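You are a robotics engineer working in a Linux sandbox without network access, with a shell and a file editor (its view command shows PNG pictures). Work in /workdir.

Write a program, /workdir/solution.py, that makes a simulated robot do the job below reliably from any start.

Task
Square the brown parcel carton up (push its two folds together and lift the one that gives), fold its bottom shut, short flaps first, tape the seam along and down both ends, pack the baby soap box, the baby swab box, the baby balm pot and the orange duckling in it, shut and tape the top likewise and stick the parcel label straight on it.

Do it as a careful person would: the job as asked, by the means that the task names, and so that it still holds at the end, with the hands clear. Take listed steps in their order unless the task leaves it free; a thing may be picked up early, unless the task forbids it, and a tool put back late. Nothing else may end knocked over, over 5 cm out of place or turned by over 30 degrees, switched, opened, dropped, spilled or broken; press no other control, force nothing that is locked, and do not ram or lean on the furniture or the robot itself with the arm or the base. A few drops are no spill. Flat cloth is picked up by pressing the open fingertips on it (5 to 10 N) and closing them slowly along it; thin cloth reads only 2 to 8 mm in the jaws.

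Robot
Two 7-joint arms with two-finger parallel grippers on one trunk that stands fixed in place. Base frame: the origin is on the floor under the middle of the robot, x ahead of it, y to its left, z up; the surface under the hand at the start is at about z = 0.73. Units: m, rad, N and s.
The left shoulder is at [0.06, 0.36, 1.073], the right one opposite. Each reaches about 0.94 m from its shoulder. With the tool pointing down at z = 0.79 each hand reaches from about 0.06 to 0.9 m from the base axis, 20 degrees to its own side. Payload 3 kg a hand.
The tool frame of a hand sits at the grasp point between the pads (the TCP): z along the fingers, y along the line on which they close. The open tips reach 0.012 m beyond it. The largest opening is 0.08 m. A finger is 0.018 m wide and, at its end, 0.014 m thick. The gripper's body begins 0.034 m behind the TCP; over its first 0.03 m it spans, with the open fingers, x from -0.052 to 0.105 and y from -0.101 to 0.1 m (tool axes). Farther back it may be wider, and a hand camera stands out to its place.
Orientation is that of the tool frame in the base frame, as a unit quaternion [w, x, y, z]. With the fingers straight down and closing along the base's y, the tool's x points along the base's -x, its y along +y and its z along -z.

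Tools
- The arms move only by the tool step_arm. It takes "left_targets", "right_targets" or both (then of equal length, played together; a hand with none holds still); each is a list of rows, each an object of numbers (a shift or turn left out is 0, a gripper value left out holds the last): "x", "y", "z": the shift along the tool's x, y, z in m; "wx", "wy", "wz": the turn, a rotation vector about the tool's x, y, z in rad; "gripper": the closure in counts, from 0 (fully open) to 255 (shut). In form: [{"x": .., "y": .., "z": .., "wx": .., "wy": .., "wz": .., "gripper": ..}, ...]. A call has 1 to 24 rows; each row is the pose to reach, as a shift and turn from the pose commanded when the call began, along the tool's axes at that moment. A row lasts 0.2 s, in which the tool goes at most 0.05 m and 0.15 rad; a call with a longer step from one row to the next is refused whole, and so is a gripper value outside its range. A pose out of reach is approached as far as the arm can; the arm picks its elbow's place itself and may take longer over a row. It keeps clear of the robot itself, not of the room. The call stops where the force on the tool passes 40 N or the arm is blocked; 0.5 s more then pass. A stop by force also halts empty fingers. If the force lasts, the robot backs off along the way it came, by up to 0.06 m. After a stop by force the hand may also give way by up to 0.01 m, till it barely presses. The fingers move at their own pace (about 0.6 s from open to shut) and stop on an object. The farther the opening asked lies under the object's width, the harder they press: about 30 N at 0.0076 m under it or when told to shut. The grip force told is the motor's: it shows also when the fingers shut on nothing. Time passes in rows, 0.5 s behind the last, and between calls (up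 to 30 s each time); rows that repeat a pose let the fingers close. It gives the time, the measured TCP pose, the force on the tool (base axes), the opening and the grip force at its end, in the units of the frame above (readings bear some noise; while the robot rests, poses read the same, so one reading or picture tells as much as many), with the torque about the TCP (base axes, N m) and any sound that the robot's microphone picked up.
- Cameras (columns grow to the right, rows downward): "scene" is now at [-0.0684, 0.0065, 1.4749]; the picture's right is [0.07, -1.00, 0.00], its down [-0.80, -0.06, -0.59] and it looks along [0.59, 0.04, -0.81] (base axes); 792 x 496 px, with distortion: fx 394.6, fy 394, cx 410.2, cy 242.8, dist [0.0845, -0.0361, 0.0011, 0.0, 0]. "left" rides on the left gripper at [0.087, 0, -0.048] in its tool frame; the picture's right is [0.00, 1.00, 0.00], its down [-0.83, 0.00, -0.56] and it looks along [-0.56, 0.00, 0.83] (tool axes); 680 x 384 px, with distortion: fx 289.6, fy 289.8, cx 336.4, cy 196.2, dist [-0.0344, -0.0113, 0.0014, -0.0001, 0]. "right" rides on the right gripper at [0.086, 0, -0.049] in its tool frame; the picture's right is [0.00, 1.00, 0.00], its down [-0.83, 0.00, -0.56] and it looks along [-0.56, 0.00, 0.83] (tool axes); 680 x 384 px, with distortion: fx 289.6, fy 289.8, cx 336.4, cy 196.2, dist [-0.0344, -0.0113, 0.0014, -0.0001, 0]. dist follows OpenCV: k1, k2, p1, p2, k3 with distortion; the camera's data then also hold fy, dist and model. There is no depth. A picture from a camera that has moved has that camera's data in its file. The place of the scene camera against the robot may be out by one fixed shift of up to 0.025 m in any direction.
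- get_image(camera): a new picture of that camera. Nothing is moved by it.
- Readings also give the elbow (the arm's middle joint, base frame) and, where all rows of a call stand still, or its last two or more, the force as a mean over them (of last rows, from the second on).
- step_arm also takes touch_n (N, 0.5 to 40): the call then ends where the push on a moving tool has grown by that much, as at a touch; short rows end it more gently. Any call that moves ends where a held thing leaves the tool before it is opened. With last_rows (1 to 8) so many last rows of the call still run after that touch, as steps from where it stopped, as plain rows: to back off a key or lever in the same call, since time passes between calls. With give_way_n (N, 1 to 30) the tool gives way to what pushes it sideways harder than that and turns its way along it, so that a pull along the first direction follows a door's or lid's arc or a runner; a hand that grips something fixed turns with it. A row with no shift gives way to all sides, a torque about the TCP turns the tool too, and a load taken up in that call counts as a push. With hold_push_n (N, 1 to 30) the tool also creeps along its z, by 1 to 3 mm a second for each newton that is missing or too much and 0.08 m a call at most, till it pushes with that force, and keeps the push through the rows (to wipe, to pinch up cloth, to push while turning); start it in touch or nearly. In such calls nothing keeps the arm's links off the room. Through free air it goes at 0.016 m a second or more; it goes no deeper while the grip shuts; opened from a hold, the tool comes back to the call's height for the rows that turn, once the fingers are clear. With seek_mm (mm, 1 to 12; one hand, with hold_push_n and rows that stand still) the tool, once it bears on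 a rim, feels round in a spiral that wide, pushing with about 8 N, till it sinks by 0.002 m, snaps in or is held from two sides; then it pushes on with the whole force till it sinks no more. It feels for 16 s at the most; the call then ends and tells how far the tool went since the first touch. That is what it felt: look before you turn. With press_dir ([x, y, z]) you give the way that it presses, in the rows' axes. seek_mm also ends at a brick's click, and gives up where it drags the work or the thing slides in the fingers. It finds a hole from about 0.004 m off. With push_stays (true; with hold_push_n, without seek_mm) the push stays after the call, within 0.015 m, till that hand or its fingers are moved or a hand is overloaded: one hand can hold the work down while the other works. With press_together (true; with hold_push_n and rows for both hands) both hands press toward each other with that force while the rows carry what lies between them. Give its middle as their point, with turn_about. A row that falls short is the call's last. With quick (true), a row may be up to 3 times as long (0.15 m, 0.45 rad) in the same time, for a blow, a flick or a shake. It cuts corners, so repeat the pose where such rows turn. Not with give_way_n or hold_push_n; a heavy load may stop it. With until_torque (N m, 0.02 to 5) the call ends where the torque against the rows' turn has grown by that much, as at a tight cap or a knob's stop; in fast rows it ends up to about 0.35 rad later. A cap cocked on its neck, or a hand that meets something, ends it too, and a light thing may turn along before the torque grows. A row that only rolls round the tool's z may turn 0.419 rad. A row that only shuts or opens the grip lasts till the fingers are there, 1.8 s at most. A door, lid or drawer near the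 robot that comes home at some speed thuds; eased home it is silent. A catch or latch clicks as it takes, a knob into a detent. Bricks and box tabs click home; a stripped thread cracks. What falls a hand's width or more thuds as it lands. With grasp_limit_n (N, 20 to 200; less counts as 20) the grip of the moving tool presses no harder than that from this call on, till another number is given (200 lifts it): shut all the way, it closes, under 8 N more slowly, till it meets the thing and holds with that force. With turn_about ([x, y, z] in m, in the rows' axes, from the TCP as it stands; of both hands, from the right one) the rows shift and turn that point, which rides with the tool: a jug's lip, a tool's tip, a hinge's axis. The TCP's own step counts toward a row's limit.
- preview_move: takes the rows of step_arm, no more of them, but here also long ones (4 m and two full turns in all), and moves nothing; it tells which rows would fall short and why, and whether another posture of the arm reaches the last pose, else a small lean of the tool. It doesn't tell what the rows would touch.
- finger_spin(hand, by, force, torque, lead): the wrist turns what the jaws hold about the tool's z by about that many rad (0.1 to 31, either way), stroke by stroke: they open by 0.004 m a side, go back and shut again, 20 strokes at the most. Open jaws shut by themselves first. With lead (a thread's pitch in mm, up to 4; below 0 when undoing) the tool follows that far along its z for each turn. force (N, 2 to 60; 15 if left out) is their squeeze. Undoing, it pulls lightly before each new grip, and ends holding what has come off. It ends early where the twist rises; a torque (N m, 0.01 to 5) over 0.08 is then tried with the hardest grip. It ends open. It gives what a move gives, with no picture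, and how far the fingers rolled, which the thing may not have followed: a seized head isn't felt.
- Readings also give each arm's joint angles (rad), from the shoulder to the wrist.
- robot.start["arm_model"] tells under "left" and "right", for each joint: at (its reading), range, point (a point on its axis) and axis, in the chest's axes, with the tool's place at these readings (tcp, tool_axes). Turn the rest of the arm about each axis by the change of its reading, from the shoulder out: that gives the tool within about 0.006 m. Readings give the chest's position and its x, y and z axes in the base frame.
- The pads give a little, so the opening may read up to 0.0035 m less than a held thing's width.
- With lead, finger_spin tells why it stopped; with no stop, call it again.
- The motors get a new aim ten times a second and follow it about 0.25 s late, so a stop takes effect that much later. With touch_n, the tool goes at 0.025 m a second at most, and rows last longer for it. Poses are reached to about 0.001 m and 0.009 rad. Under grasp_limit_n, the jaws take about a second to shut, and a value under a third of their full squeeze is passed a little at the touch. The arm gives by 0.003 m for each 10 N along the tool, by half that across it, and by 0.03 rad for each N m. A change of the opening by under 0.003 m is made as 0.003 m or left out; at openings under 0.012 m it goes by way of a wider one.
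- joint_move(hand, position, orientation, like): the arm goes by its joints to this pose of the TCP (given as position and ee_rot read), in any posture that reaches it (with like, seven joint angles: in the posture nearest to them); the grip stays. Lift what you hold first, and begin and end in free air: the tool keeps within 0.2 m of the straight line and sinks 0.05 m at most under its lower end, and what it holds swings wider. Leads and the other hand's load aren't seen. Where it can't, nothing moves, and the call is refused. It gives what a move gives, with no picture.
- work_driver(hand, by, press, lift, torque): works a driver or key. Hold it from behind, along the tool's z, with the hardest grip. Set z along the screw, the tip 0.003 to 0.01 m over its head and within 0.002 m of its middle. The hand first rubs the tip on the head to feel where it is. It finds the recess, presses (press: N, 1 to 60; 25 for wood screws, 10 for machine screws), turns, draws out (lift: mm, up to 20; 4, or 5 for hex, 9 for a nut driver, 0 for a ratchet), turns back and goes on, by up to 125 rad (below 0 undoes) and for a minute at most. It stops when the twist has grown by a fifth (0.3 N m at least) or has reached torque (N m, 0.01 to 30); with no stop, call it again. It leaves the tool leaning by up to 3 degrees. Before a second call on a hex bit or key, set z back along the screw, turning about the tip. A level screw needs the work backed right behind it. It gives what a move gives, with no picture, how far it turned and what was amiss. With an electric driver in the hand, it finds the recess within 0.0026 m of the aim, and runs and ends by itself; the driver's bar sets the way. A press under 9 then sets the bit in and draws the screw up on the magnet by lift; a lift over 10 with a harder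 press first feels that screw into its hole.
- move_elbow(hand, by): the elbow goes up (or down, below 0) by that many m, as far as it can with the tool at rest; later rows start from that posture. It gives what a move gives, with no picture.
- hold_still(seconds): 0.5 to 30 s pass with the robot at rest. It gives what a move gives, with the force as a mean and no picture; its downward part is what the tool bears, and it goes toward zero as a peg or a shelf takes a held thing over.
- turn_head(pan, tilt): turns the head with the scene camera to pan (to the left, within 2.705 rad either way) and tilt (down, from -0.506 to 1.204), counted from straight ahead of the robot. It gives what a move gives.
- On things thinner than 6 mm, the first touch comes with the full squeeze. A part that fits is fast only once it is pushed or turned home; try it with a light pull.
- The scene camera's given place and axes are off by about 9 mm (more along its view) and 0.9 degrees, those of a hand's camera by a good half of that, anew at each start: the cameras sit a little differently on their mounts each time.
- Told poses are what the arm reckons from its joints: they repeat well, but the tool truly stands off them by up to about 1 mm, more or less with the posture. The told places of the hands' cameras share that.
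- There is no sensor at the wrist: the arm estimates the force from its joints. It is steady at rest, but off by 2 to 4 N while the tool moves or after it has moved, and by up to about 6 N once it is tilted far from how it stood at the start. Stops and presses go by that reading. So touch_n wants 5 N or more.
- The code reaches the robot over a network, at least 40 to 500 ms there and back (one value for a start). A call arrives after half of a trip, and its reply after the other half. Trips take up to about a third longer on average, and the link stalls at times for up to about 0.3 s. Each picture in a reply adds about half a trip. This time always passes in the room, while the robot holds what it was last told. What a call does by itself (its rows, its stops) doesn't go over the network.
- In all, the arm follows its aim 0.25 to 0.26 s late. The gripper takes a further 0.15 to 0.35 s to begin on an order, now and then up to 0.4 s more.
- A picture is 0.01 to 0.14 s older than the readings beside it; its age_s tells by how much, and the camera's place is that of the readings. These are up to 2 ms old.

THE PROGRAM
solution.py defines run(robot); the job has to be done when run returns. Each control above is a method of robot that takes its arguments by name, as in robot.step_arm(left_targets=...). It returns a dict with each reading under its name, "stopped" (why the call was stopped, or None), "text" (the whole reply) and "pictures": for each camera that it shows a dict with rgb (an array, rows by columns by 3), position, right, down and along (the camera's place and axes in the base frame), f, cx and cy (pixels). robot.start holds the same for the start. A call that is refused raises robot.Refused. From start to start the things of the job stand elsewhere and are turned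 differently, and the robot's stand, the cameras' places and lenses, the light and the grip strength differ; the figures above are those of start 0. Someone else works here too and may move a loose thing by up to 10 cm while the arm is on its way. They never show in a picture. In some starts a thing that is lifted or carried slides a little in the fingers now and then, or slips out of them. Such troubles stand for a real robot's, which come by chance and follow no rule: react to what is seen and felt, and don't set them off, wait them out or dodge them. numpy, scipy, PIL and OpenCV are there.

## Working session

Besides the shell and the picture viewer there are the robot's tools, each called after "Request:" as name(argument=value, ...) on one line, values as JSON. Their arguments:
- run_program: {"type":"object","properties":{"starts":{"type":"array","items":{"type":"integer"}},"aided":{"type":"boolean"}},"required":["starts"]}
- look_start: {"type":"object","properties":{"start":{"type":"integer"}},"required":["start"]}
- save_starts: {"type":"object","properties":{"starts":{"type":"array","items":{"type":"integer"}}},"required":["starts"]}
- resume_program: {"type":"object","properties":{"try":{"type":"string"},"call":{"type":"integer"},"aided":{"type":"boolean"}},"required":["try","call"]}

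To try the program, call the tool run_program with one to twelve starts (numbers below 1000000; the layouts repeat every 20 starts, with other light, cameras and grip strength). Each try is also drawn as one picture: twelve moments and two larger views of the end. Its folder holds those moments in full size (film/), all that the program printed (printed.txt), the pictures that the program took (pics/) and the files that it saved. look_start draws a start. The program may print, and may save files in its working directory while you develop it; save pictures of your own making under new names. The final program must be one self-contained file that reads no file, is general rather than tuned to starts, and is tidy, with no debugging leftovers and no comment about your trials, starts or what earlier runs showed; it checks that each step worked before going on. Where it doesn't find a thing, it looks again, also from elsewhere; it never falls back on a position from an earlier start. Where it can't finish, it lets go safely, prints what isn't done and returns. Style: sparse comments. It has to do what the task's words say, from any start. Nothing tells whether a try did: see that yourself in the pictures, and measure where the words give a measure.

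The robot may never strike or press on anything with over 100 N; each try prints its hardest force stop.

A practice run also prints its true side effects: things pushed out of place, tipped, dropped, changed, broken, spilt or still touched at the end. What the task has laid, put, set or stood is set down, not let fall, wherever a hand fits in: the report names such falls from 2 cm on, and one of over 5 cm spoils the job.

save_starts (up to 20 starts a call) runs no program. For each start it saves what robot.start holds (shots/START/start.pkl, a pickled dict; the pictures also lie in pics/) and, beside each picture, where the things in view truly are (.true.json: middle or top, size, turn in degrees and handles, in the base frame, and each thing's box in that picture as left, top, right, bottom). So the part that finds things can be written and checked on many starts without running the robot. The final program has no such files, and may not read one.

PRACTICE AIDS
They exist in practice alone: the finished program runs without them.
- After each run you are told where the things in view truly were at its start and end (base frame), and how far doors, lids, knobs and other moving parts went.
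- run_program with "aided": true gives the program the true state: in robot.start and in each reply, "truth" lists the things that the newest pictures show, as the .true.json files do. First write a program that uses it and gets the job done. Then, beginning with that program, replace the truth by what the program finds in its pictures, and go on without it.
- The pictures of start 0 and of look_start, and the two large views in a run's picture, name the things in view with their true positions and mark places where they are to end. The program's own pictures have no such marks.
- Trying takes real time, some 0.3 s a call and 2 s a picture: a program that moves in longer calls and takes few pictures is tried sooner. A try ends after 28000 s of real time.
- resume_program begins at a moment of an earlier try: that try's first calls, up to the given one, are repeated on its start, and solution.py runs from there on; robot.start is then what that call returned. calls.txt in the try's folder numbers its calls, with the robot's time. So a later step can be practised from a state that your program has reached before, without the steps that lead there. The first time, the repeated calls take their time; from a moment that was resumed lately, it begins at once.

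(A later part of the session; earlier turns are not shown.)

```bash
cd /workdir; cat src/a_core.py src/d_run.py
```

```text
"""Set up a flat carton, tape it, pack four gifts, tape it shut and label it."""
import itertools
from contextlib import contextmanager, suppress

import cv2
import numpy as np
from scipy import ndimage
from scipy.optimize import least_squares
from scipy.spatial.transform import Rotation

X, Y, Z = np.eye(3)
SIDE = {'left': 1, 'right': -1}
OPEN, SHUT = 0, 255
TABLE = 0.73
TIP = 0.012                     # fingertips beyond the TCP
CLEAR = 1.08                    # TCP height at which a hand passes over everything
BOARD = 0.008                   # thickness of the gift board
FOUND = 0.5                     # share of an outline that has to agree with the pictures
PATIENCE = 6                    # setbacks after which a stage is given up
SURVEY = {                      # x, y, yaw and tilt of the hand
    'right': ((0.45, -0.55, 0, 24), (0.45, -0.2, 0, 0), (0.52, 0.02, 40, 0), (0.55, 0.04, 90, 15), (0.6, 0, 170, 25),
              (0.55, 0, -55, 20)),
    'left': ((0.45, 0.25, 0, 18), (0.45, 0.1, 0, 0), (0.5, 0.2, -45, -5), (0.55, 0.15, -90, 15), (0.62, 0.15, -170, 25),
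             (0.56, 0.1, 60, 20))}


class Setback(Exception):
    """A step did not go as planned."""


class Slip(Setback):
    """What was held has left the fingers."""


class NoWay(Setback):
    """The arm found no way by its joints."""


def vec(*a):
    return np.array(a, float)


def unit(v):
    return v / np.linalg.norm(v)


def sin(deg):
    return np.sin(np.radians(deg))


def cos(deg):
    return np.cos(np.radians(deg))


def bearing(v):
    return np.degrees(np.arctan2(v[1], v[0]))


def wrap(deg, about=0.0, period=360.0):
    return about + (deg - about + period / 2) % period - period / 2


def rot(axis, deg):
    return Rotation.from_rotvec(unit(axis) * np.radians(deg)).as_matrix()


def frame(z, x):
    z = unit(z)
    x = unit(x - z * (x @ z))
    return np.column_stack([x, np.cross(z, x), z])


def down(yaw, tilt=0.0):
    """Fingers down, the camera on the side opposite to yaw; tilt raises the camera."""
    return rot(Z, yaw) @ np.diag([-1.0, 1, -1]) @ rot(Y, tilt)


def by_tips(point, R):
    return point - TIP * R[:, 2], R


def shifted(pose, by):
    return pose[0] + by, pose[1]


def at_height(pose, z):
    return vec(pose[0][0], pose[0][1], z), pose[1]


def counts(opening):
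    return int(np.clip(255 * (1 - opening / 0.08), OPEN, SHUT))


def yaw_and_lean(R):
    axis = np.cross(-Z, R[:, 2])
    lean = axis * np.arccos(np.clip(-R[2, 2], -1, 1)) / max(np.linalg.norm(axis), 1e-9)
    return bearing(-(Rotation.from_rotvec(-lean).as_matrix() @ R)[:, 0]), lean


def azimuth(hand, p):
    return bearing(p - vec(0.06, 0.36 * SIDE[hand], 0))


def wrist_roll(hand, pose):
    """About what the wrist's last joint reads at pose, in degrees."""
    return wrap(SIDE[hand] * (yaw_and_lean(pose[1])[0] - azimuth(hand, pose[0])), -45)


def easier_half(hand, point, yaw):
    """The turn, none or half, that keeps the wrist farther from its stops."""
    return min((0, 180), key=lambda turn: abs(wrist_roll(hand, (point, down(yaw + turn))) + 45))


def posture(hand, pose):
    """With the elbow up: the way out from the shoulder, the wrist's distance from it, and the wrist's bend in rad."""
    z = pose[1][:, 2]
    flange = pose[0] - 0.21 * z - vec(0.06, 0.36 * SIDE[hand], 1.073)
    out = unit(flange * (1, 1, 0))
    pitch = np.arctan2(z @ out, -z[2])
    far, high = flange @ out - 0.088 * np.cos(pitch), flange[2] - 0.088 * np.sin(pitch)
    reach = np.hypot(far, high)
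    forearm = np.arccos(min(1, (0.0475 + reach ** 2) / (0.786 * reach))) + 0.21 - np.arctan2(high, far)
    return out, reach, np.pi / 2 - pitch - forearm


def within_reach(hand, pose, nearest=0.0):
    out, reach, _ = posture(hand, pose)
    return shifted(pose, 1.1 * (np.clip(reach, nearest, 0.7) - reach) * out)


class Arms:
    """Moves in the base frame. A pose is (position, rotation matrix)."""

    def __init__(self, robot):
        self.robot = robot
        self.now = robot.start
        self.aim = {h: self.pose(h) for h in SIDE}

    def pose(self, hand):
        w, x, y, z = self.now[hand + '_ee_rot']
        return vec(*self.now[hand + '_position']), Rotation.from_quat([x, y, z, w]).as_matrix()

    def force(self, hand):
        return vec(*self.now[hand + '_wrist_force'])

    def opening(self, hand):
        return self.now[hand + '_opening']

    def wait(self, seconds=0.5):
        self.now = self.robot.hold_still(seconds=seconds)

    def grip(self, hand, value, limit=200):
        self.now = self.robot.step_arm(**{hand + '_targets': [{'gripper': value}] * 2}, grasp_limit_n=limit)
        if self.now['stopped']:
            self.aim[hand] = self.pose(hand)
        return self.opening(hand)

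    def move(self, ways, speed=0.2, spin=35, grip=None, **options):
        """Take each hand through its poses (m/s, deg/s). True if a touch ended the move."""
        ways = {h: w if isinstance(w, list) else [w] for h, w in ways.items()}
        rows = {h: [] for h in ways}
        last = dict(self.aim)
        for poses in zip(*ways.values()):
            steps = {h: (p - last[h][0], Rotation.from_matrix(last[h][1].T @ R).as_rotvec())
                     for h, (p, R) in zip(ways, poses)}
            seconds = max(max(np.linalg.norm(d) / speed, np.linalg.norm(r) / np.radians(spin))
                          for d, r in steps.values())
            n = max(1, int(np.ceil(seconds / 0.2 - 1e-6)))
            for h, (d, r) in steps.items():
                p, R = last[h]
                rows[h] += [(p + d * i / n, R @ Rotation.from_rotvec(r * i / n).as_matrix()) for i in range(1, n + 1)]
                last[h] = rows[h][-1]
        for first in range(0, len(next(iter(rows.values()))), 24):
            part = {h: r[first:first + 24] for h, r in rows.items()}
            targets = {h + '_targets': [self.row(h, pose, grip) for pose in r] for h, r in part.items()}
            self.now = self.robot.step_arm(**targets, **options)
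            short = 'out of reach' in self.now['text']
            for h in ways:
                self.aim[h] = self.pose(h) if short or self.now['stopped'] else part[h][-1]
            if short:
                raise Setback(next(line for line in self.now['text'].split('\n') if 'out of reach' in line))
            if self.now['stopped']:
                if 'touch_n' in options and 'as was asked' in self.now['stopped']:
                    return True
                raise (Slip if 'left the tool' in self.now['stopped'] else Setback)(self.now['stopped'])
        return False

    def row(self, hand, pose, grip):
        p, R = self.aim[hand]
        step = np.r_[R.T @ (pose[0] - p), Rotation.from_matrix(R.T @ pose[1]).as_rotvec()]
        row = dict(zip(('x', 'y', 'z', 'wx', 'wy', 'wz'), map(float, step)))
        value = grip.get(hand) if isinstance(grip, dict) else grip
        return row if value is None else dict(row, gripper=value)

    def rise(self, hands, height, **options):
        low = {h: within_reach(h, at_height(self.aim[h], height)) for h in hands if self.aim[h][0][2] < height - 0.002}
        if low:
            self.move(low, **options)

    def carry(self, hand, pose, height, **options):
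        """Up to height, across without winding the wrist past its stops, and down onto pose."""
        self.rise([hand], height, **options)
        (p0, R0), (p1, R1) = self.aim[hand], at_height(pose, max(height, pose[0][2]))
        (y0, lean0), (y1, lean1) = yaw_and_lean(R0), yaw_and_lean(R1)
        y0, y1 = (azimuth(hand, p) + SIDE[hand] * wrist_roll(hand, (p, R)) for p, R in ((p0, R0), (p1, R1)))
        self.move({hand: [(p0 + (p1 - p0) * f, Rotation.from_rotvec(lean0 + (lean1 - lean0) * f).as_matrix()
                           @ down(y0 + (y1 - y0) * f)) for f in np.linspace(0, 1, 7)[1:]] + [pose]}, **options)

    def travel(self, goals, height=CLEAR, grip=None, **options):
        """Empty hands: up to height, across by the joints, and down onto the goals."""
        self.rise(goals, height)
        for hand in sorted(goals, key=lambda h: SIDE[h] * self.aim[h][0][1] - 0.17 * (h == 'right')):
            goal = goals[hand]
            above = within_reach(hand, at_height(goal, max(height, goal[0][2])))
            try:
                self.fly(hand, above)
            except NoWay:
                self.carry(hand, above, height)
                self.fly(hand, above)
        if grip is not None or any(np.linalg.norm(goal[0] - self.aim[h][0]) > 0.001 for h, goal in goals.items()):
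            self.move(goals, grip=grip, **options)

    def fly(self, hand, pose, like=None):
        """Go by the joints, through free air, into the posture nearest to like (elbow up if left out)."""
        turn = -SIDE[hand] * np.radians(azimuth(hand, pose[0]))
        like = like or (turn, 0, 0, 2.2, 0, 1.0, np.radians(wrist_roll(hand, pose)))
        x, y, z, w = map(float, Rotation.from_matrix(pose[1]).as_quat())
        try:
            self.now = self.robot.joint_move(hand=hand, position=[float(c) for c in pose[0]],
                                             orientation=[w, x, y, z], like=[float(q) for q in like])
        except self.robot.Refused as refusal:
            raise NoWay(str(refusal))
        self.aim[hand] = self.pose(hand) if self.now['stopped'] else pose
        if self.now['stopped']:
            raise Setback(self.now['stopped'])

    @contextmanager
    def clamping(self, lowest=np.inf):
        """The hands hold something between them. After a setback they set it down and move apart."""
        try:
            yield
        except Setback:
            left, right = (self.aim[h][0] for h in SIDE)
            if left[2] > lowest:
                self.move({h: shifted(self.aim[h], (lowest - left[2]) * Z) for h in SIDE}, speed=0.025, touch_n=8)
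            apart = 0.035 * unit((left - right) * (1, 1, 0))
            self.move({h: shifted(self.aim[h], s * apart) for h, s in SIDE.items()}, speed=0.03)
            raise

    def withdraw(self):
        """Lift both hands away from wherever they are, first apart if one arm lies under the other."""
        try:
            self.rise(SIDE, CLEAR, speed=0.1)
        except Setback as setback:
            if 'other arm' in str(setback):
                self.move({h: shifted(self.aim[h], 0.12 * s * Y) for h, s in SIDE.items()}, speed=0.1)
        self.rest()

    def rest(self, *hands):
        """Lift the hands away to the sides."""
        goals = {h: (vec(0.42, 0.5 if h == 'left' else -0.62, 1.12), down(0)) for h in hands or SIDE}
        self.travel({h: g for h, g in goals.items() if np.linalg.norm(g[0] - self.aim[h][0]) > 0.01})


def carry_out(job, what, stage):
    setbacks = 0
    for _ in range(16):
        try:
            if stage():
                return True
        except Exception as setback:
            print('While trying to %s: %s' % (what, setback))
            setbacks += 1
            job.let_go()
            if setbacks == PATIENCE:
                break
    return False


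def run(robot):
    job = Job(robot)
    stages = job.stages()
    for k, (what, stage) in enumerate(stages):
        if not carry_out(job, what, stage):
            print('Not done:', '; '.join(what for what, _ in stages[k:]))
            return
    print('The parcel is packed, taped and labelled.')
```

```bash
cd /workdir; cp old/final_107.py solution.py; sed -n 1,420p src/c_job.py
```

```text
def together(*steps):
    return {h: [step[h] for step in steps] for h in steps[0]}


def gun_grasp(roller, R):
    """The gun's x runs from the handle to the roller. The hand all but rests on the handle, so that the gun cannot sag."""
    return roller + R @ vec(-0.181, 0.033, 0), R @ down(0, -18)


def clamp(point, axis, half, pitch, roll=0.0):
    """Open fingertips on two opposite walls."""
    poses = {}
    for h, s in SIDE.items():
        n = s * rot(Z, axis) @ X
        up = rot(s * n, roll) @ Z
        R = frame(-n * cos(pitch) - up * sin(pitch), n * sin(pitch) - up * cos(pitch))
        poses[h] = point + n * (half + TIP * cos(pitch) + 0.009 * abs(sin(pitch))), R
    return poses


def hand_shape(pose, opening):
    fingers = [block((-0.009, 0, 0.009), (-opening / 2 - thick, opening / 2 + thick), (z,))
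               for thick, z in ((0.014, TIP), (0.02, -0.01), (0.026, -0.034))]
    body = block((-0.019, 0.019), np.linspace(-0.1, 0.1, 15), (-0.035, -0.05, -0.07, -0.1, -0.15))
    bracket = block((-0.054, 0.07, 0.1), np.linspace(-0.02, 0.02, 5), (-0.05, -0.06, -0.07, -0.085))
    return pose[0] + np.vstack([*fingers, body, bracket, drum(0, 0, 0.044, (-0.12, -0.18, -0.25))]) @ pose[1].T


def open_carton(place, yaw):
    return [(place, yaw, 0.16, 0.075, TABLE + 0.165, 0), (place, yaw, 0.105, 0.126, TABLE + 0.17, 0)]


def make_gifts():
    """Packed in two stacks. holds: the hand's turns against a gift, and its width there; level: the TCP's height on it."""
    duckling = (egg(vec(-0.0005, 0, 0.012), vec(0.026, 0.0196, 0.0145)), egg(vec(0.0125, 0, 0.034), 0.012),
                egg(vec(0.027, 0, 0.033), 0.004), egg(vec(-0.027, 0, 0.023), 0.005))
    return [Gift('baby soap box', [block((-0.04, 0.04), (-0.026, 0.026), (0, 0.032))], yellow, range(0, 180, 30),
                 holds={0: 0.052, -10: 0.055, 10: 0.055}, level=0.03, inset=0.004, tilt=28, side=-1, across=0.028),
            Gift('baby swab box', [block((-0.037, 0.037), (-0.024, 0.024), (0, 0.042))], teal, range(0, 180, 30),
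                 holds={90: 0.074}, spare={0: 0.048}, level=0.04, inset=0.008, tilt=30, side=1, across=0.044),
            Gift('baby balm pot', [drum(0, 0, 0.0255, (0, 0.04))], pale, (), rounding=0.025,
                 holds=dict.fromkeys(range(0, 180, 15), 0.051), level=0.034, inset=0, tilt=24, side=-1, across=0.026),
            Gift('orange duckling', duckling, orange, range(0, 360, 45), rounding=0.019, roll=119,
                 holds={0: 0.04, -15: 0.041, 15: 0.041, -30: 0.044, 30: 0.044},
                 level=0.019, inset=0.001, tilt=25, side=1, across=0.04)]


def grasps(gift, to_pack=True):
    """The ways in which the left hand can take the gift: the strain on the arm, the hand's shape, pose and width."""
    ways = []
    holds, tilts = (gift.holds, [gift.tilt]) if to_pack else ({**gift.holds, **gift.spare}, [0, gift.tilt])
    for (turn, width), half, tilt in itertools.product(holds.items(), (0, 180), tilts):
        yaw = gift.yaw + turn + half
        pose = gift.place + gift.inset * rot(Z, yaw) @ X + (TABLE + gift.foot(gift.pose) + gift.level) * Z, down(yaw, tilt)
        (_, reach, bend), nearest = posture('left', pose), posture('left', at_height(pose, 0.92))[1]
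        roll = abs(wrist_roll('left', pose) + 45)
        strain = np.maximum(0, ((roll - 140) / 20, (reach - 0.69) / 0.02, (0.25 - nearest) / 0.03, -bend / 0.3)).sum()
        strain += 3 * sum(np.linalg.norm(p - pose[0]) < 0.006 and np.linalg.norm(R - pose[1]) < 0.2 for p, R in gift.blocked)
        ways.append((0.01 * strain + max(0, width - min(gift.holds.values())), hand_shape(pose, min(0.08, width + 0.012)), pose, width))
    return ways


def best_grasp(ways, columns, shift=0.0):
    """The room round the hand, there and on through the shift, less the strain; the pose; the width."""
    stops = np.array([0 * Z, shift / 2 + 0.07 * Z, shift + 0 * Z])[:, None]
    return max(((min(clearance(np.vstack(shape + stops), columns), 0.015) - strain, pose, width)
                for strain, shape, pose, width in ways), key=lambda way: way[0])


class Job:
    """Each stage looks, and either finds its part done (True) or makes the next move toward that."""

    def __init__(self, robot):
        self.arms = Arms(robot)
        self.eyes = Eyes(self.arms)
        self.move, self.travel, self.find = self.arms.move, self.arms.travel, self.eyes.find
        self.flat, self.inverted, self.upright = Flat(), Box(0.1865), Box(0.1135)
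        self.carton, self.gifts = self.flat, make_gifts()
        self.gun = Gun(vec(0.65, -0.55, 0))
        self.label = Thing('parcel label', 'left', lying_label(0.075), white, (0.65, 0.2, 0), (0.02, 0.02, 30), 0.01,
                           range(-80, 81, 20), [(-20, 0.08, 0.25)])
        self.armed, self.gun_fell, self.taken_from = False, False, None

    def stages(self):
        closing = (('fold the %s shut', self.shut), ('tape the %s', self.seal))
        return [('look over the table', self.plan),
                ('lay the tape gun aside', lambda: self.lay_gun(self.gun_park)),
                ('square the carton up', self.square),
                *[(words % 'bottom', stage) for words, stage in closing],
                ('turn the carton over', self.turn_over),
                ('open the top', self.open_up),
                *[('pack the ' + gift.name, lambda k=k: self.pack(k)) for k, gift in enumerate(self.gifts)],
                *[(words % 'top', stage) for words, stage in closing],
                ('stick the label on', self.stick),
                ('put the tape gun back', lambda: self.lay_gun(self.gun_home))]

    def let_go(self):
        """Set down whatever is held and lift the hands away."""
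        self.arms.wait()
        if self.armed and self.arms.opening('right') > 0.015:
            with suppress(Setback):
                self.arms.rise(['right'], 0.98, speed=0.08)
                self.put_gun(self.gun_park)
        if self.armed:
            self.gun.pose[:], self.gun_fell = (*self.arms.pose('right')[0][:2] + (0.22, 0), 0), True
        if self.taken_from and self.arms.opening('left') > 0.02:
            with suppress(Setback):
                self.set_down(self.taken_from)
        self.armed, self.taken_from = False, None
        for hand in SIDE:
            if self.arms.now[hand + '_grip_force'] > 5 and self.arms.opening(hand) > 0.002:
                with suppress(Setback):
                    self.move({hand: at_height(self.arms.aim[hand], TABLE + TIP)}, speed=0.025, touch_n=6)
                self.arms.grip(hand, counts(self.arms.opening(hand) + 0.014))
        with suppress(Setback):
            self.arms.withdraw()

    def plan(self):
        """Find the things, and choose where to work: in reach of both arms, clear of the table's edge and the gifts."""
        views = self.eyes.survey()
        for thing in (self.flat, self.gun, self.label, *self.gifts):
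            nearby = thing in self.gifts[1:]
            if nearby:
                thing.pose[:2] = self.gifts[0].pose[:2]
            pose, share = thing.match([v for v in views if v.camera == thing.hand], 0.2 if nearby else 0.3)
            if share > FOUND:
                thing.pose = pose
            else:
                self.find(thing)
        self.edge = 0.1 + border(views, vec(0.1, -0.15, TABLE), X, 0.35 * Y)
        end = -1.1 + border(views, vec(0.55, -1.1, TABLE), Y, 0.12 * X)
        middle, size, yaw = cv2.minAreaRect(np.float32([gift.pose[:2] for gift in self.gifts]))
        self.board = vec(*middle, 0), yaw, size[0] / 2 + 0.052, size[1] / 2 + 0.052, TABLE + BOARD, 0
        for gift in self.gifts:
            gift.board = self.board

        def first_clear(places):
            return next((p for p in places if clearance(p[None], [self.board]) > 0.15), places[-1])

        self.spot = first_clear([vec(max(0.46, self.edge + 0.105), y, 0) for y in np.arange(-0.16, -0.32, -0.005)])
        self.tape_spot = first_clear([vec(0.06, -0.36, 0) + 0.455 * rot(Z, a) @ X for a in range(25, 5, -1)])
        self.flip_spot = vec(max(0.48, self.edge + 0.11), self.spot[1], 0)
        while clearance(self.flip_spot + block((-0.1, 0, 0.1), (0.1,), (0,)), [self.board]) < 0.1 and self.flip_spot[1] > -0.32:
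            self.flip_spot[1] -= 0.01
        self.inverted.pose[:3] = *self.spot[:2], 90
        self.gun_home = self.gun.pose.copy()
        self.gun_park = vec(max(0.65, self.edge + 0.32), max(min(self.spot[1] - 0.5, self.gun_home[1]), end + 0.06), 0)
        return True

    def obstacles(self, gifts):
        """The feeder, its label and these gifts."""
        place, yaw = self.label.place, self.label.yaw
        return [(place + 0.026 * rot(Z, yaw) @ X, yaw, 0.06, 0.06, TABLE + 0.075, 0),
                (place, yaw, 0.057, 0.038, TABLE + 0.075, 0), *[gift.column() for gift in gifts]]

    # The tape gun

    def lay_gun(self, pose):
        gun = self.find(*self.gun.fallen()) if self.gun_fell else self.find(self.gun)
        if not gun.roll and np.linalg.norm(gun.pose[:2] - pose[:2]) < 0.015 and abs(wrap(gun.yaw - pose[2])) < 6:
            self.gun_fell = False
            self.arms.rest()
            return True
        if abs(gun.roll) == 90:
            self.tip_over(gun)
        elif self.gun_fell and self.hemmed_in(gun):
            self.drag(gun)
        elif gun.roll:
            self.upend(gun)
        else:
            self.take_gun()
            self.put_gun(pose)

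    def take_gun(self):
        gun = self.find(self.gun)
        grasp = gun_grasp(gun.place + (TABLE + 0.029) * Z, rot(Z, gun.yaw))
        self.travel({'right': shifted(grasp, 0.06 * Z)}, grip=70)
        self.eyes.confirm(gun, 'right')
        self.move({'right': grasp}, speed=0.06)
        if abs(self.arms.grip('right', SHUT) - 0.022) > 0.004:
            raise Setback('the gun is not in the hand')
        self.armed = True
        self.move({'right': shifted(grasp, 0.1 * Z)}, speed=0.08)

    def put_gun(self, pose):
        grasp = gun_grasp(vec(pose[0], pose[1], TABLE + 0.029), rot(Z, pose[2]))
        if self.gun_fell:
            beside = self.arms.aim['right'][0][1] < self.tape_spot[1] - 0.3
            self.arms.carry('right', shifted(grasp, 0.08 * Z), 0.85 if beside else CLEAR, speed=0.15)
        self.move({'right': shifted(grasp, 0.08 * Z)}, speed=0.2, spin=40)
        self.move({'right': shifted(grasp, 0.018 * Z)}, speed=0.05)
        self.move({'right': shifted(grasp, 0.002 * Z)}, speed=0.02, touch_n=12)
        self.arms.grip('right', 70)
        self.gun.pose, self.armed = pose.copy(), False
        self.move({'right': shifted(grasp, 0.15 * Z)})

    def standing(self):
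        box = self.carton
        return [] if box is self.flat else [(box.place, box.yaw, 0.11, 0.08, box.rim[2] + 0.06, 0)]

    def hemmed_in(self, gun):
        """Its handle is out of reach, or too near the carton or what stands at the back of the table."""
        back = vec(self.edge + 0.78, 0, 0), 0, 0.3, 0.47, 1.0, 0
        hands = [(gun.point(x), down(gun.yaw, -18)) for x in (-0.18, -0.27)]
        return any(clearance(hand_shape(pose, 0.06), [back, *self.standing()]) < 0.01 or posture('right', pose)[1] > 0.69
                   for pose in hands)

    def tip_over(self, gun):
        """It stands on an edge: carry it aside by its roll and tip it over onto its plate."""
        half, side = easier_half('right', gun.hub(), gun.yaw), sin(gun.roll)

        def hand(up=0.0, angle=0.0):
            R, lean = rot(Z, gun.yaw) @ rot(X, -side * angle), rot(Y, -gun.pitch)
            foot = gun.hub() + rot(Z, gun.yaw) @ vec(0, 0.028 * side, -0.104)
            return foot + R @ (vec(0, -0.028 * side, 0.052) + (0.038 + up) * lean @ Z), R @ lean @ down(half)

        self.travel({'right': shifted(hand(), 0.06 * Z)}, grip=OPEN)
        if self.move({'right': hand()}, speed=0.025, touch_n=10) or abs(self.arms.grip('right', SHUT) - 0.057) > 0.011:
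            raise Setback('the gun is not in the hand')
        gun.pose[2] = -25
        gun.pose[:2] += (self.gun_park + vec(-0.08, 0.11 - 0.07 * side, 0) - gun.hub())[:2]
        self.arms.carry('right', shifted(hand(), 0.02 * Z), 1.1, speed=0.15)
        self.move({'right': [shifted(hand(0, angle), 0.002 * Z) for angle in range(0, 46, 9)]}, speed=0.04, spin=20)
        self.arms.grip('right', OPEN)
        self.move({'right': hand(0.09, 45)}, speed=0.03)
        self.arms.rise(['right'], CLEAR)

    def drag(self, gun):
        """Press the fingertips on it and slide it into the open, the wrist kept far out to clear the carton."""
        hub = gun.hub()
        past = vec(max(self.tape_spot[0] + 0.21, min(hub[0], self.edge + 0.4)), self.tape_spot[1] - 0.18, hub[2])
        end = hub + (self.gun_park + vec(-0.17, 0.08, 0) - gun.middle()) * (1, 1, 0)
        points = [*(np.linspace(hub, past, 6) if hub[1] > past[1] else [hub]), end]

        def press(point, turn):
            poses = [by_tips(point, rot(Z, azimuth('right', point)) @ rot(Y, -lean) @ down(turn)) for lean in range(-10, 41, 5)]
            return next((pose for pose in poses if posture('right', shifted(pose, 0.05 * Z))[1] < 0.695), poses[-1])

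        way = max(([press(point, turn) for point in points] for turn in (0, 75, -75, 180)),
                  key=lambda way: min(clearance(np.vstack([hand_shape(pose, 0) for pose in way]), self.standing()), 0.025))
        self.travel({'right': shifted(way[0], 0.05 * Z)}, grip=SHUT)
        if not self.move({'right': shifted(way[0], -0.012 * Z)}, speed=0.02, touch_n=7):
            raise Setback('the fingers missed the gun')
        lower = self.arms.aim['right'][0] - way[0][0] - 0.003 * Z
        self.move({'right': [shifted(pose, lower) for pose in way]}, speed=0.05)
        gun.pose[:2] += (end - hub)[:2]
        self.arms.rise(['right'], CLEAR)

    def upend(self, gun):
        """Lift it by the tail, so that it swings down in a light grip, and lay it out the other way round."""
        tail, length = gun.point(-0.27), 0.27
        half = easier_half('right', tail, gun.yaw)

        def hand(roller, yaw, angle, turn, lean=0.0):
            R = rot(Z, yaw)
            return roller - length * R @ rot(Y, angle) @ X, R @ rot(Y, -lean) @ down(turn)

        roller = tail + length * rot(Z, gun.yaw) @ X
        self.travel({'right': shifted(hand(roller, gun.yaw, 0, half), 0.06 * Z)}, grip=70)
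        self.move({'right': hand(roller, gun.yaw, 0, half)}, speed=0.05)
        if abs(self.arms.grip('right', SHUT, limit=20) - 0.022) > 0.004:
            raise Setback('the gun is not in the hand')
        self.move({'right': [hand(roller, gun.yaw, angle, half) for angle in range(10, 91, 10)]}, speed=0.06)
        gun.pose[:] = *self.gun_park[:2], -35
        roller = gun.point(0)
        self.arms.carry('right', shifted(hand(roller, gun.yaw, 70, 180 - half, 42), 0.04 * Z), tail[2] + 0.3, speed=0.1)
        self.move({'right': [hand(roller, gun.yaw, angle, 180 - half, 0.6 * angle) for angle in range(70, -1, -10)]}, speed=0.06)
        self.arms.grip('right', 70)
        self.arms.rise(['right'], CLEAR)

    # Squaring up

    def square(self):
        self.carton = self.find(self.carton, self.inverted if self.carton is self.flat else self.flat)
        if self.carton is self.inverted:
            if abs(self.inverted.pose[3] - 90) > 12:
                raise Setback('its corners are not square')
            return True
        fold = vec(max(0.28, self.edge + 0.015), self.spot[1], 0)
        if self.flat.pose[3] > 12:
            self.square_up(self.flat)
        elif abs(self.flat.yaw) > 4 or np.linalg.norm(self.flat.place - fold) > 0.015:
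            self.fetch(self.flat, fold)
        else:
            self.break_open(self.flat)

    def fetch(self, flat, fold):
        """Slide the flat carton in front of the hands, fingertips on both rows of flaps."""

        def touch(point, yaw, lift=0.0):
            return {h: by_tips(point + rot(Z, yaw) @ vec(0, 0.105 * s, TABLE + 0.0045 + lift), down(yaw - 90 * s, -4))
                    for h, s in SIDE.items()}

        def room(ends):
            first, last = touch(ends[0], flat.yaw)['left'], touch(ends[1], 0)['left']
            gap = clearance(np.vstack([hand_shape(first, 0.06), hand_shape(last, 0.06)]), self.obstacles(self.gifts))
            return min(gap, 0.008, 0.698 - posture('left', first)[1])

        start, end = max(((flat.place + along * rot(Z, flat.yaw) @ X, fold + along * X) for along in (0.2, 0.15, 0.1, 0.05)), key=room)
        self.travel(touch(start, flat.yaw, 0.03), height=1.0, grip=60)
        self.eyes.confirm(flat, *SIDE)
        self.move(touch(start, flat.yaw), speed=0.03)
        aside = vec(start[0], end[1], 0) * 0.3 + end * 0.7
        self.move(together(touch(aside, flat.yaw * 0.6), touch(end, 0)), speed=0.05, spin=15)
        flat.pose[:3] = fold
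        self.move(touch(end, 0, 0.1))

    def break_open(self, flat):
        """Push the two folds together and lift the far one. The near fingertip has to bear on the lower layer."""
        u, level = rot(Z, flat.yaw) @ X, TABLE + 0.0006

        def pinch(angle, gap, lift=0.0):
            lean, overlap = np.interp(angle, (25, 50), (3, 12)), np.interp(angle, (10, 40), (0, 0.012))
            near = flat.place - (0.009 + gap) * u + (level + 0.009 * sin(lean) + lift) * Z
            far = flat.place + (0.219 + 0.15 * cos(angle) + gap) * u
            far += (TABLE + 0.002 + 0.15 * (sin(angle) - sin(2)) - overlap + lift) * Z
            return {'left': by_tips(near, down(flat.yaw, -lean)), 'right': by_tips(far, down(flat.yaw, -2))}

        def span():
            return np.linalg.norm(self.arms.pose('left')[0] - self.arms.pose('right')[0])

        aside = dict(pinch(20, 0.025, 0.1), left=shifted(pinch(20, 0.025, 0.1)['left'], 0.2 * Y))
        self.travel(aside, grip=SHUT)
        self.move(pinch(2, 0.015, 0.03))
        self.eyes.confirm(flat, *SIDE)
        self.move(pinch(2, 0.015, 0.003), speed=0.03)
        if self.move({'left': pinch(2, 0.015, -0.004)['left']}, speed=0.005, touch_n=6):
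            level += np.clip(self.arms.pose('left')[0][2] - pinch(2, 0.015)['left'][0][2] + 0.0008, -0.001, 0.0015)
        self.move(together(pinch(2, 0.015, 0.0005), pinch(2, 0.002, 0.0005), pinch(2, 0)), speed=0.03)
        gap = 0.0
        with self.arms.clamping():
            for push in (24, 32, 35.5):
                gap -= (push - max(np.linalg.norm(self.arms.force(h)) for h in SIDE)) / 2400
                self.move(pinch(2, gap), speed=0.015)
            shut = span()
            self.move(together(pinch(7, gap), pinch(12, gap + 0.003), pinch(20, -0.009), pinch(30, -0.005)), speed=0.02)
            if span() > shut - 0.004:
                self.move(together(pinch(15, -0.005), pinch(2, -0.005)), speed=0.04)
                raise Setback('the folds do not give')
            self.move(together(*[pinch(a, -0.003) for a in (40, 50, 60)]), speed=0.04)
        self.move(together(pinch(50, 0), pinch(40, 0), pinch(30, 0), pinch(20, 0.005), pinch(20, 0.02),
                           pinch(20, 0.025, 0.1)), speed=0.06)
        self.move(aside)
        flat.pose[3] = 20

    def square_up(self, flat):
        """Lift the carton by a bottom flap and bend it well past square against the left hand."""
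        u, n = rot(Z, flat.yaw).T[:2]
        R = rot(u, 45) @ down(flat.yaw + 180)
        edge = flat.place + (0.15 * cos(flat.pose[3]) + 0.05) * u - 0.1305 * n
        under = edge + 0.021 * n + (TABLE + 0.018) * Z - 0.04 * R[:, 1] - TIP * R[:, 2]
        self.travel({'right': (under - 0.06 * n + 0.03 * Z, R)}, grip=OPEN)
        self.eyes.confirm(flat, 'right')
        self.move({'right': [(under - 0.05 * n, R), (under, R)]}, speed=0.08)
        self.move({'right': (under - 0.014 * n + 0.02 * Z, R)}, speed=0.025, grip=128)
        self.move({'right': (under - 0.028 * n + 0.05 * Z, R)}, speed=0.025, grip=SHUT)
        self.check_pinch('right')
        self.move({'right': (under - 0.028 * n + 0.25 * Z, R)}, speed=0.1)
        crease = self.spot + vec(0.02, 0.105, TABLE + 0.328)

        def held(angle):
            return crease + 0.05 * rot(Z, -angle) @ X, down(180 - angle)

        post = crease + vec(-0.12, 0.0175, -0.068), down(-90, -45)
        self.travel({'left': shifted(post, 0.1 * Y)}, grip=SHUT)
        self.move({'right': held(15)}, speed=0.1, spin=20)
        self.check_pinch('right')
        self.move({'left': post}, speed=0.06)
        self.move({'right': [held(a) for a in range(20, 141, 10)]}, spin=25)
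        self.arms.wait(8)
        self.move({'right': [held(a) for a in range(130, 79, -10)]}, spin=25)
        self.move({'left': shifted(post, vec(0, 0.15, 0.05))})
        self.check_pinch('right')
        stand = self.spot + vec(0.076, 0.055, TABLE + 0.243), down(90)
        self.move({'right': [at_height(stand, crease[2]), shifted(stand, 0.02 * Z)]}, speed=0.1)
        self.move({'right': shifted(stand, 0.001 * Z)}, speed=0.02)
        self.arms.grip('right', 100)
        self.move({'right': at_height(stand, CLEAR)})
        self.carton, self.inverted.pose = self.inverted, vec(*self.spot[:2], 90, 90, 0, 0, 0, 0)

    def check_pinch(self, hand):
        if not 0.002 < self.arms.opening(hand) < 0.007:
            raise Setback('the flap is not in the fingers')

    # Flaps

    def shut(self):
        box = self.find(self.carton)
        if min(box.shorts) < (45 if min(box.longs) < 30 else 20):
            self.fold_shorts(box)
        elif min(box.longs) < 30:
            self.fold_longs(box)
        else:
            return True

    def fold_shorts(self, box):
        """Crease both short flaps inward at once, so that the pushes cancel."""

        def push(angle, up=0.0, out=0.0):
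            poses = {}
            for h, s in SIDE.items():
                e = s * box.toward(Y)[0]
                R = frame(-Z * cos(22) - e * sin(22), box.toward(-X)[1])
                touch = box.rim + e * (0.1065 - 0.048 * sin(angle) + 0.002 * cos(angle) + out)
                touch += Z * (-0.004 + 0.048 * cos(angle) + 0.002 * sin(angle) + up)
                poses[h] = by_tips(touch + 0.052 * R[:, 1] * np.sign(R[:, 1] @ e), R)
            return poses

        splay = max(0, -min(box.shorts))
        out = 0.012 + 0.07 * sin(splay)
        self.travel(push(0, 0.03, out + 0.01), grip=OPEN)
        self.eyes.confirm(box, *SIDE)
        self.move(push(0, min(0, 0.0755 * cos(splay) - 0.062), out + 0.004), speed=0.1)
        self.move(together(*[push(a) for a in (0, 15, 30, 45, 60, 75, 90, 100, 106)]), speed=0.04)
        self.arms.wait(2)
        self.move(together(push(90), push(60), push(40, 0.01), push(0, 0.09, 0.08)), speed=0.1)
        box.shorts[:] = 63
```

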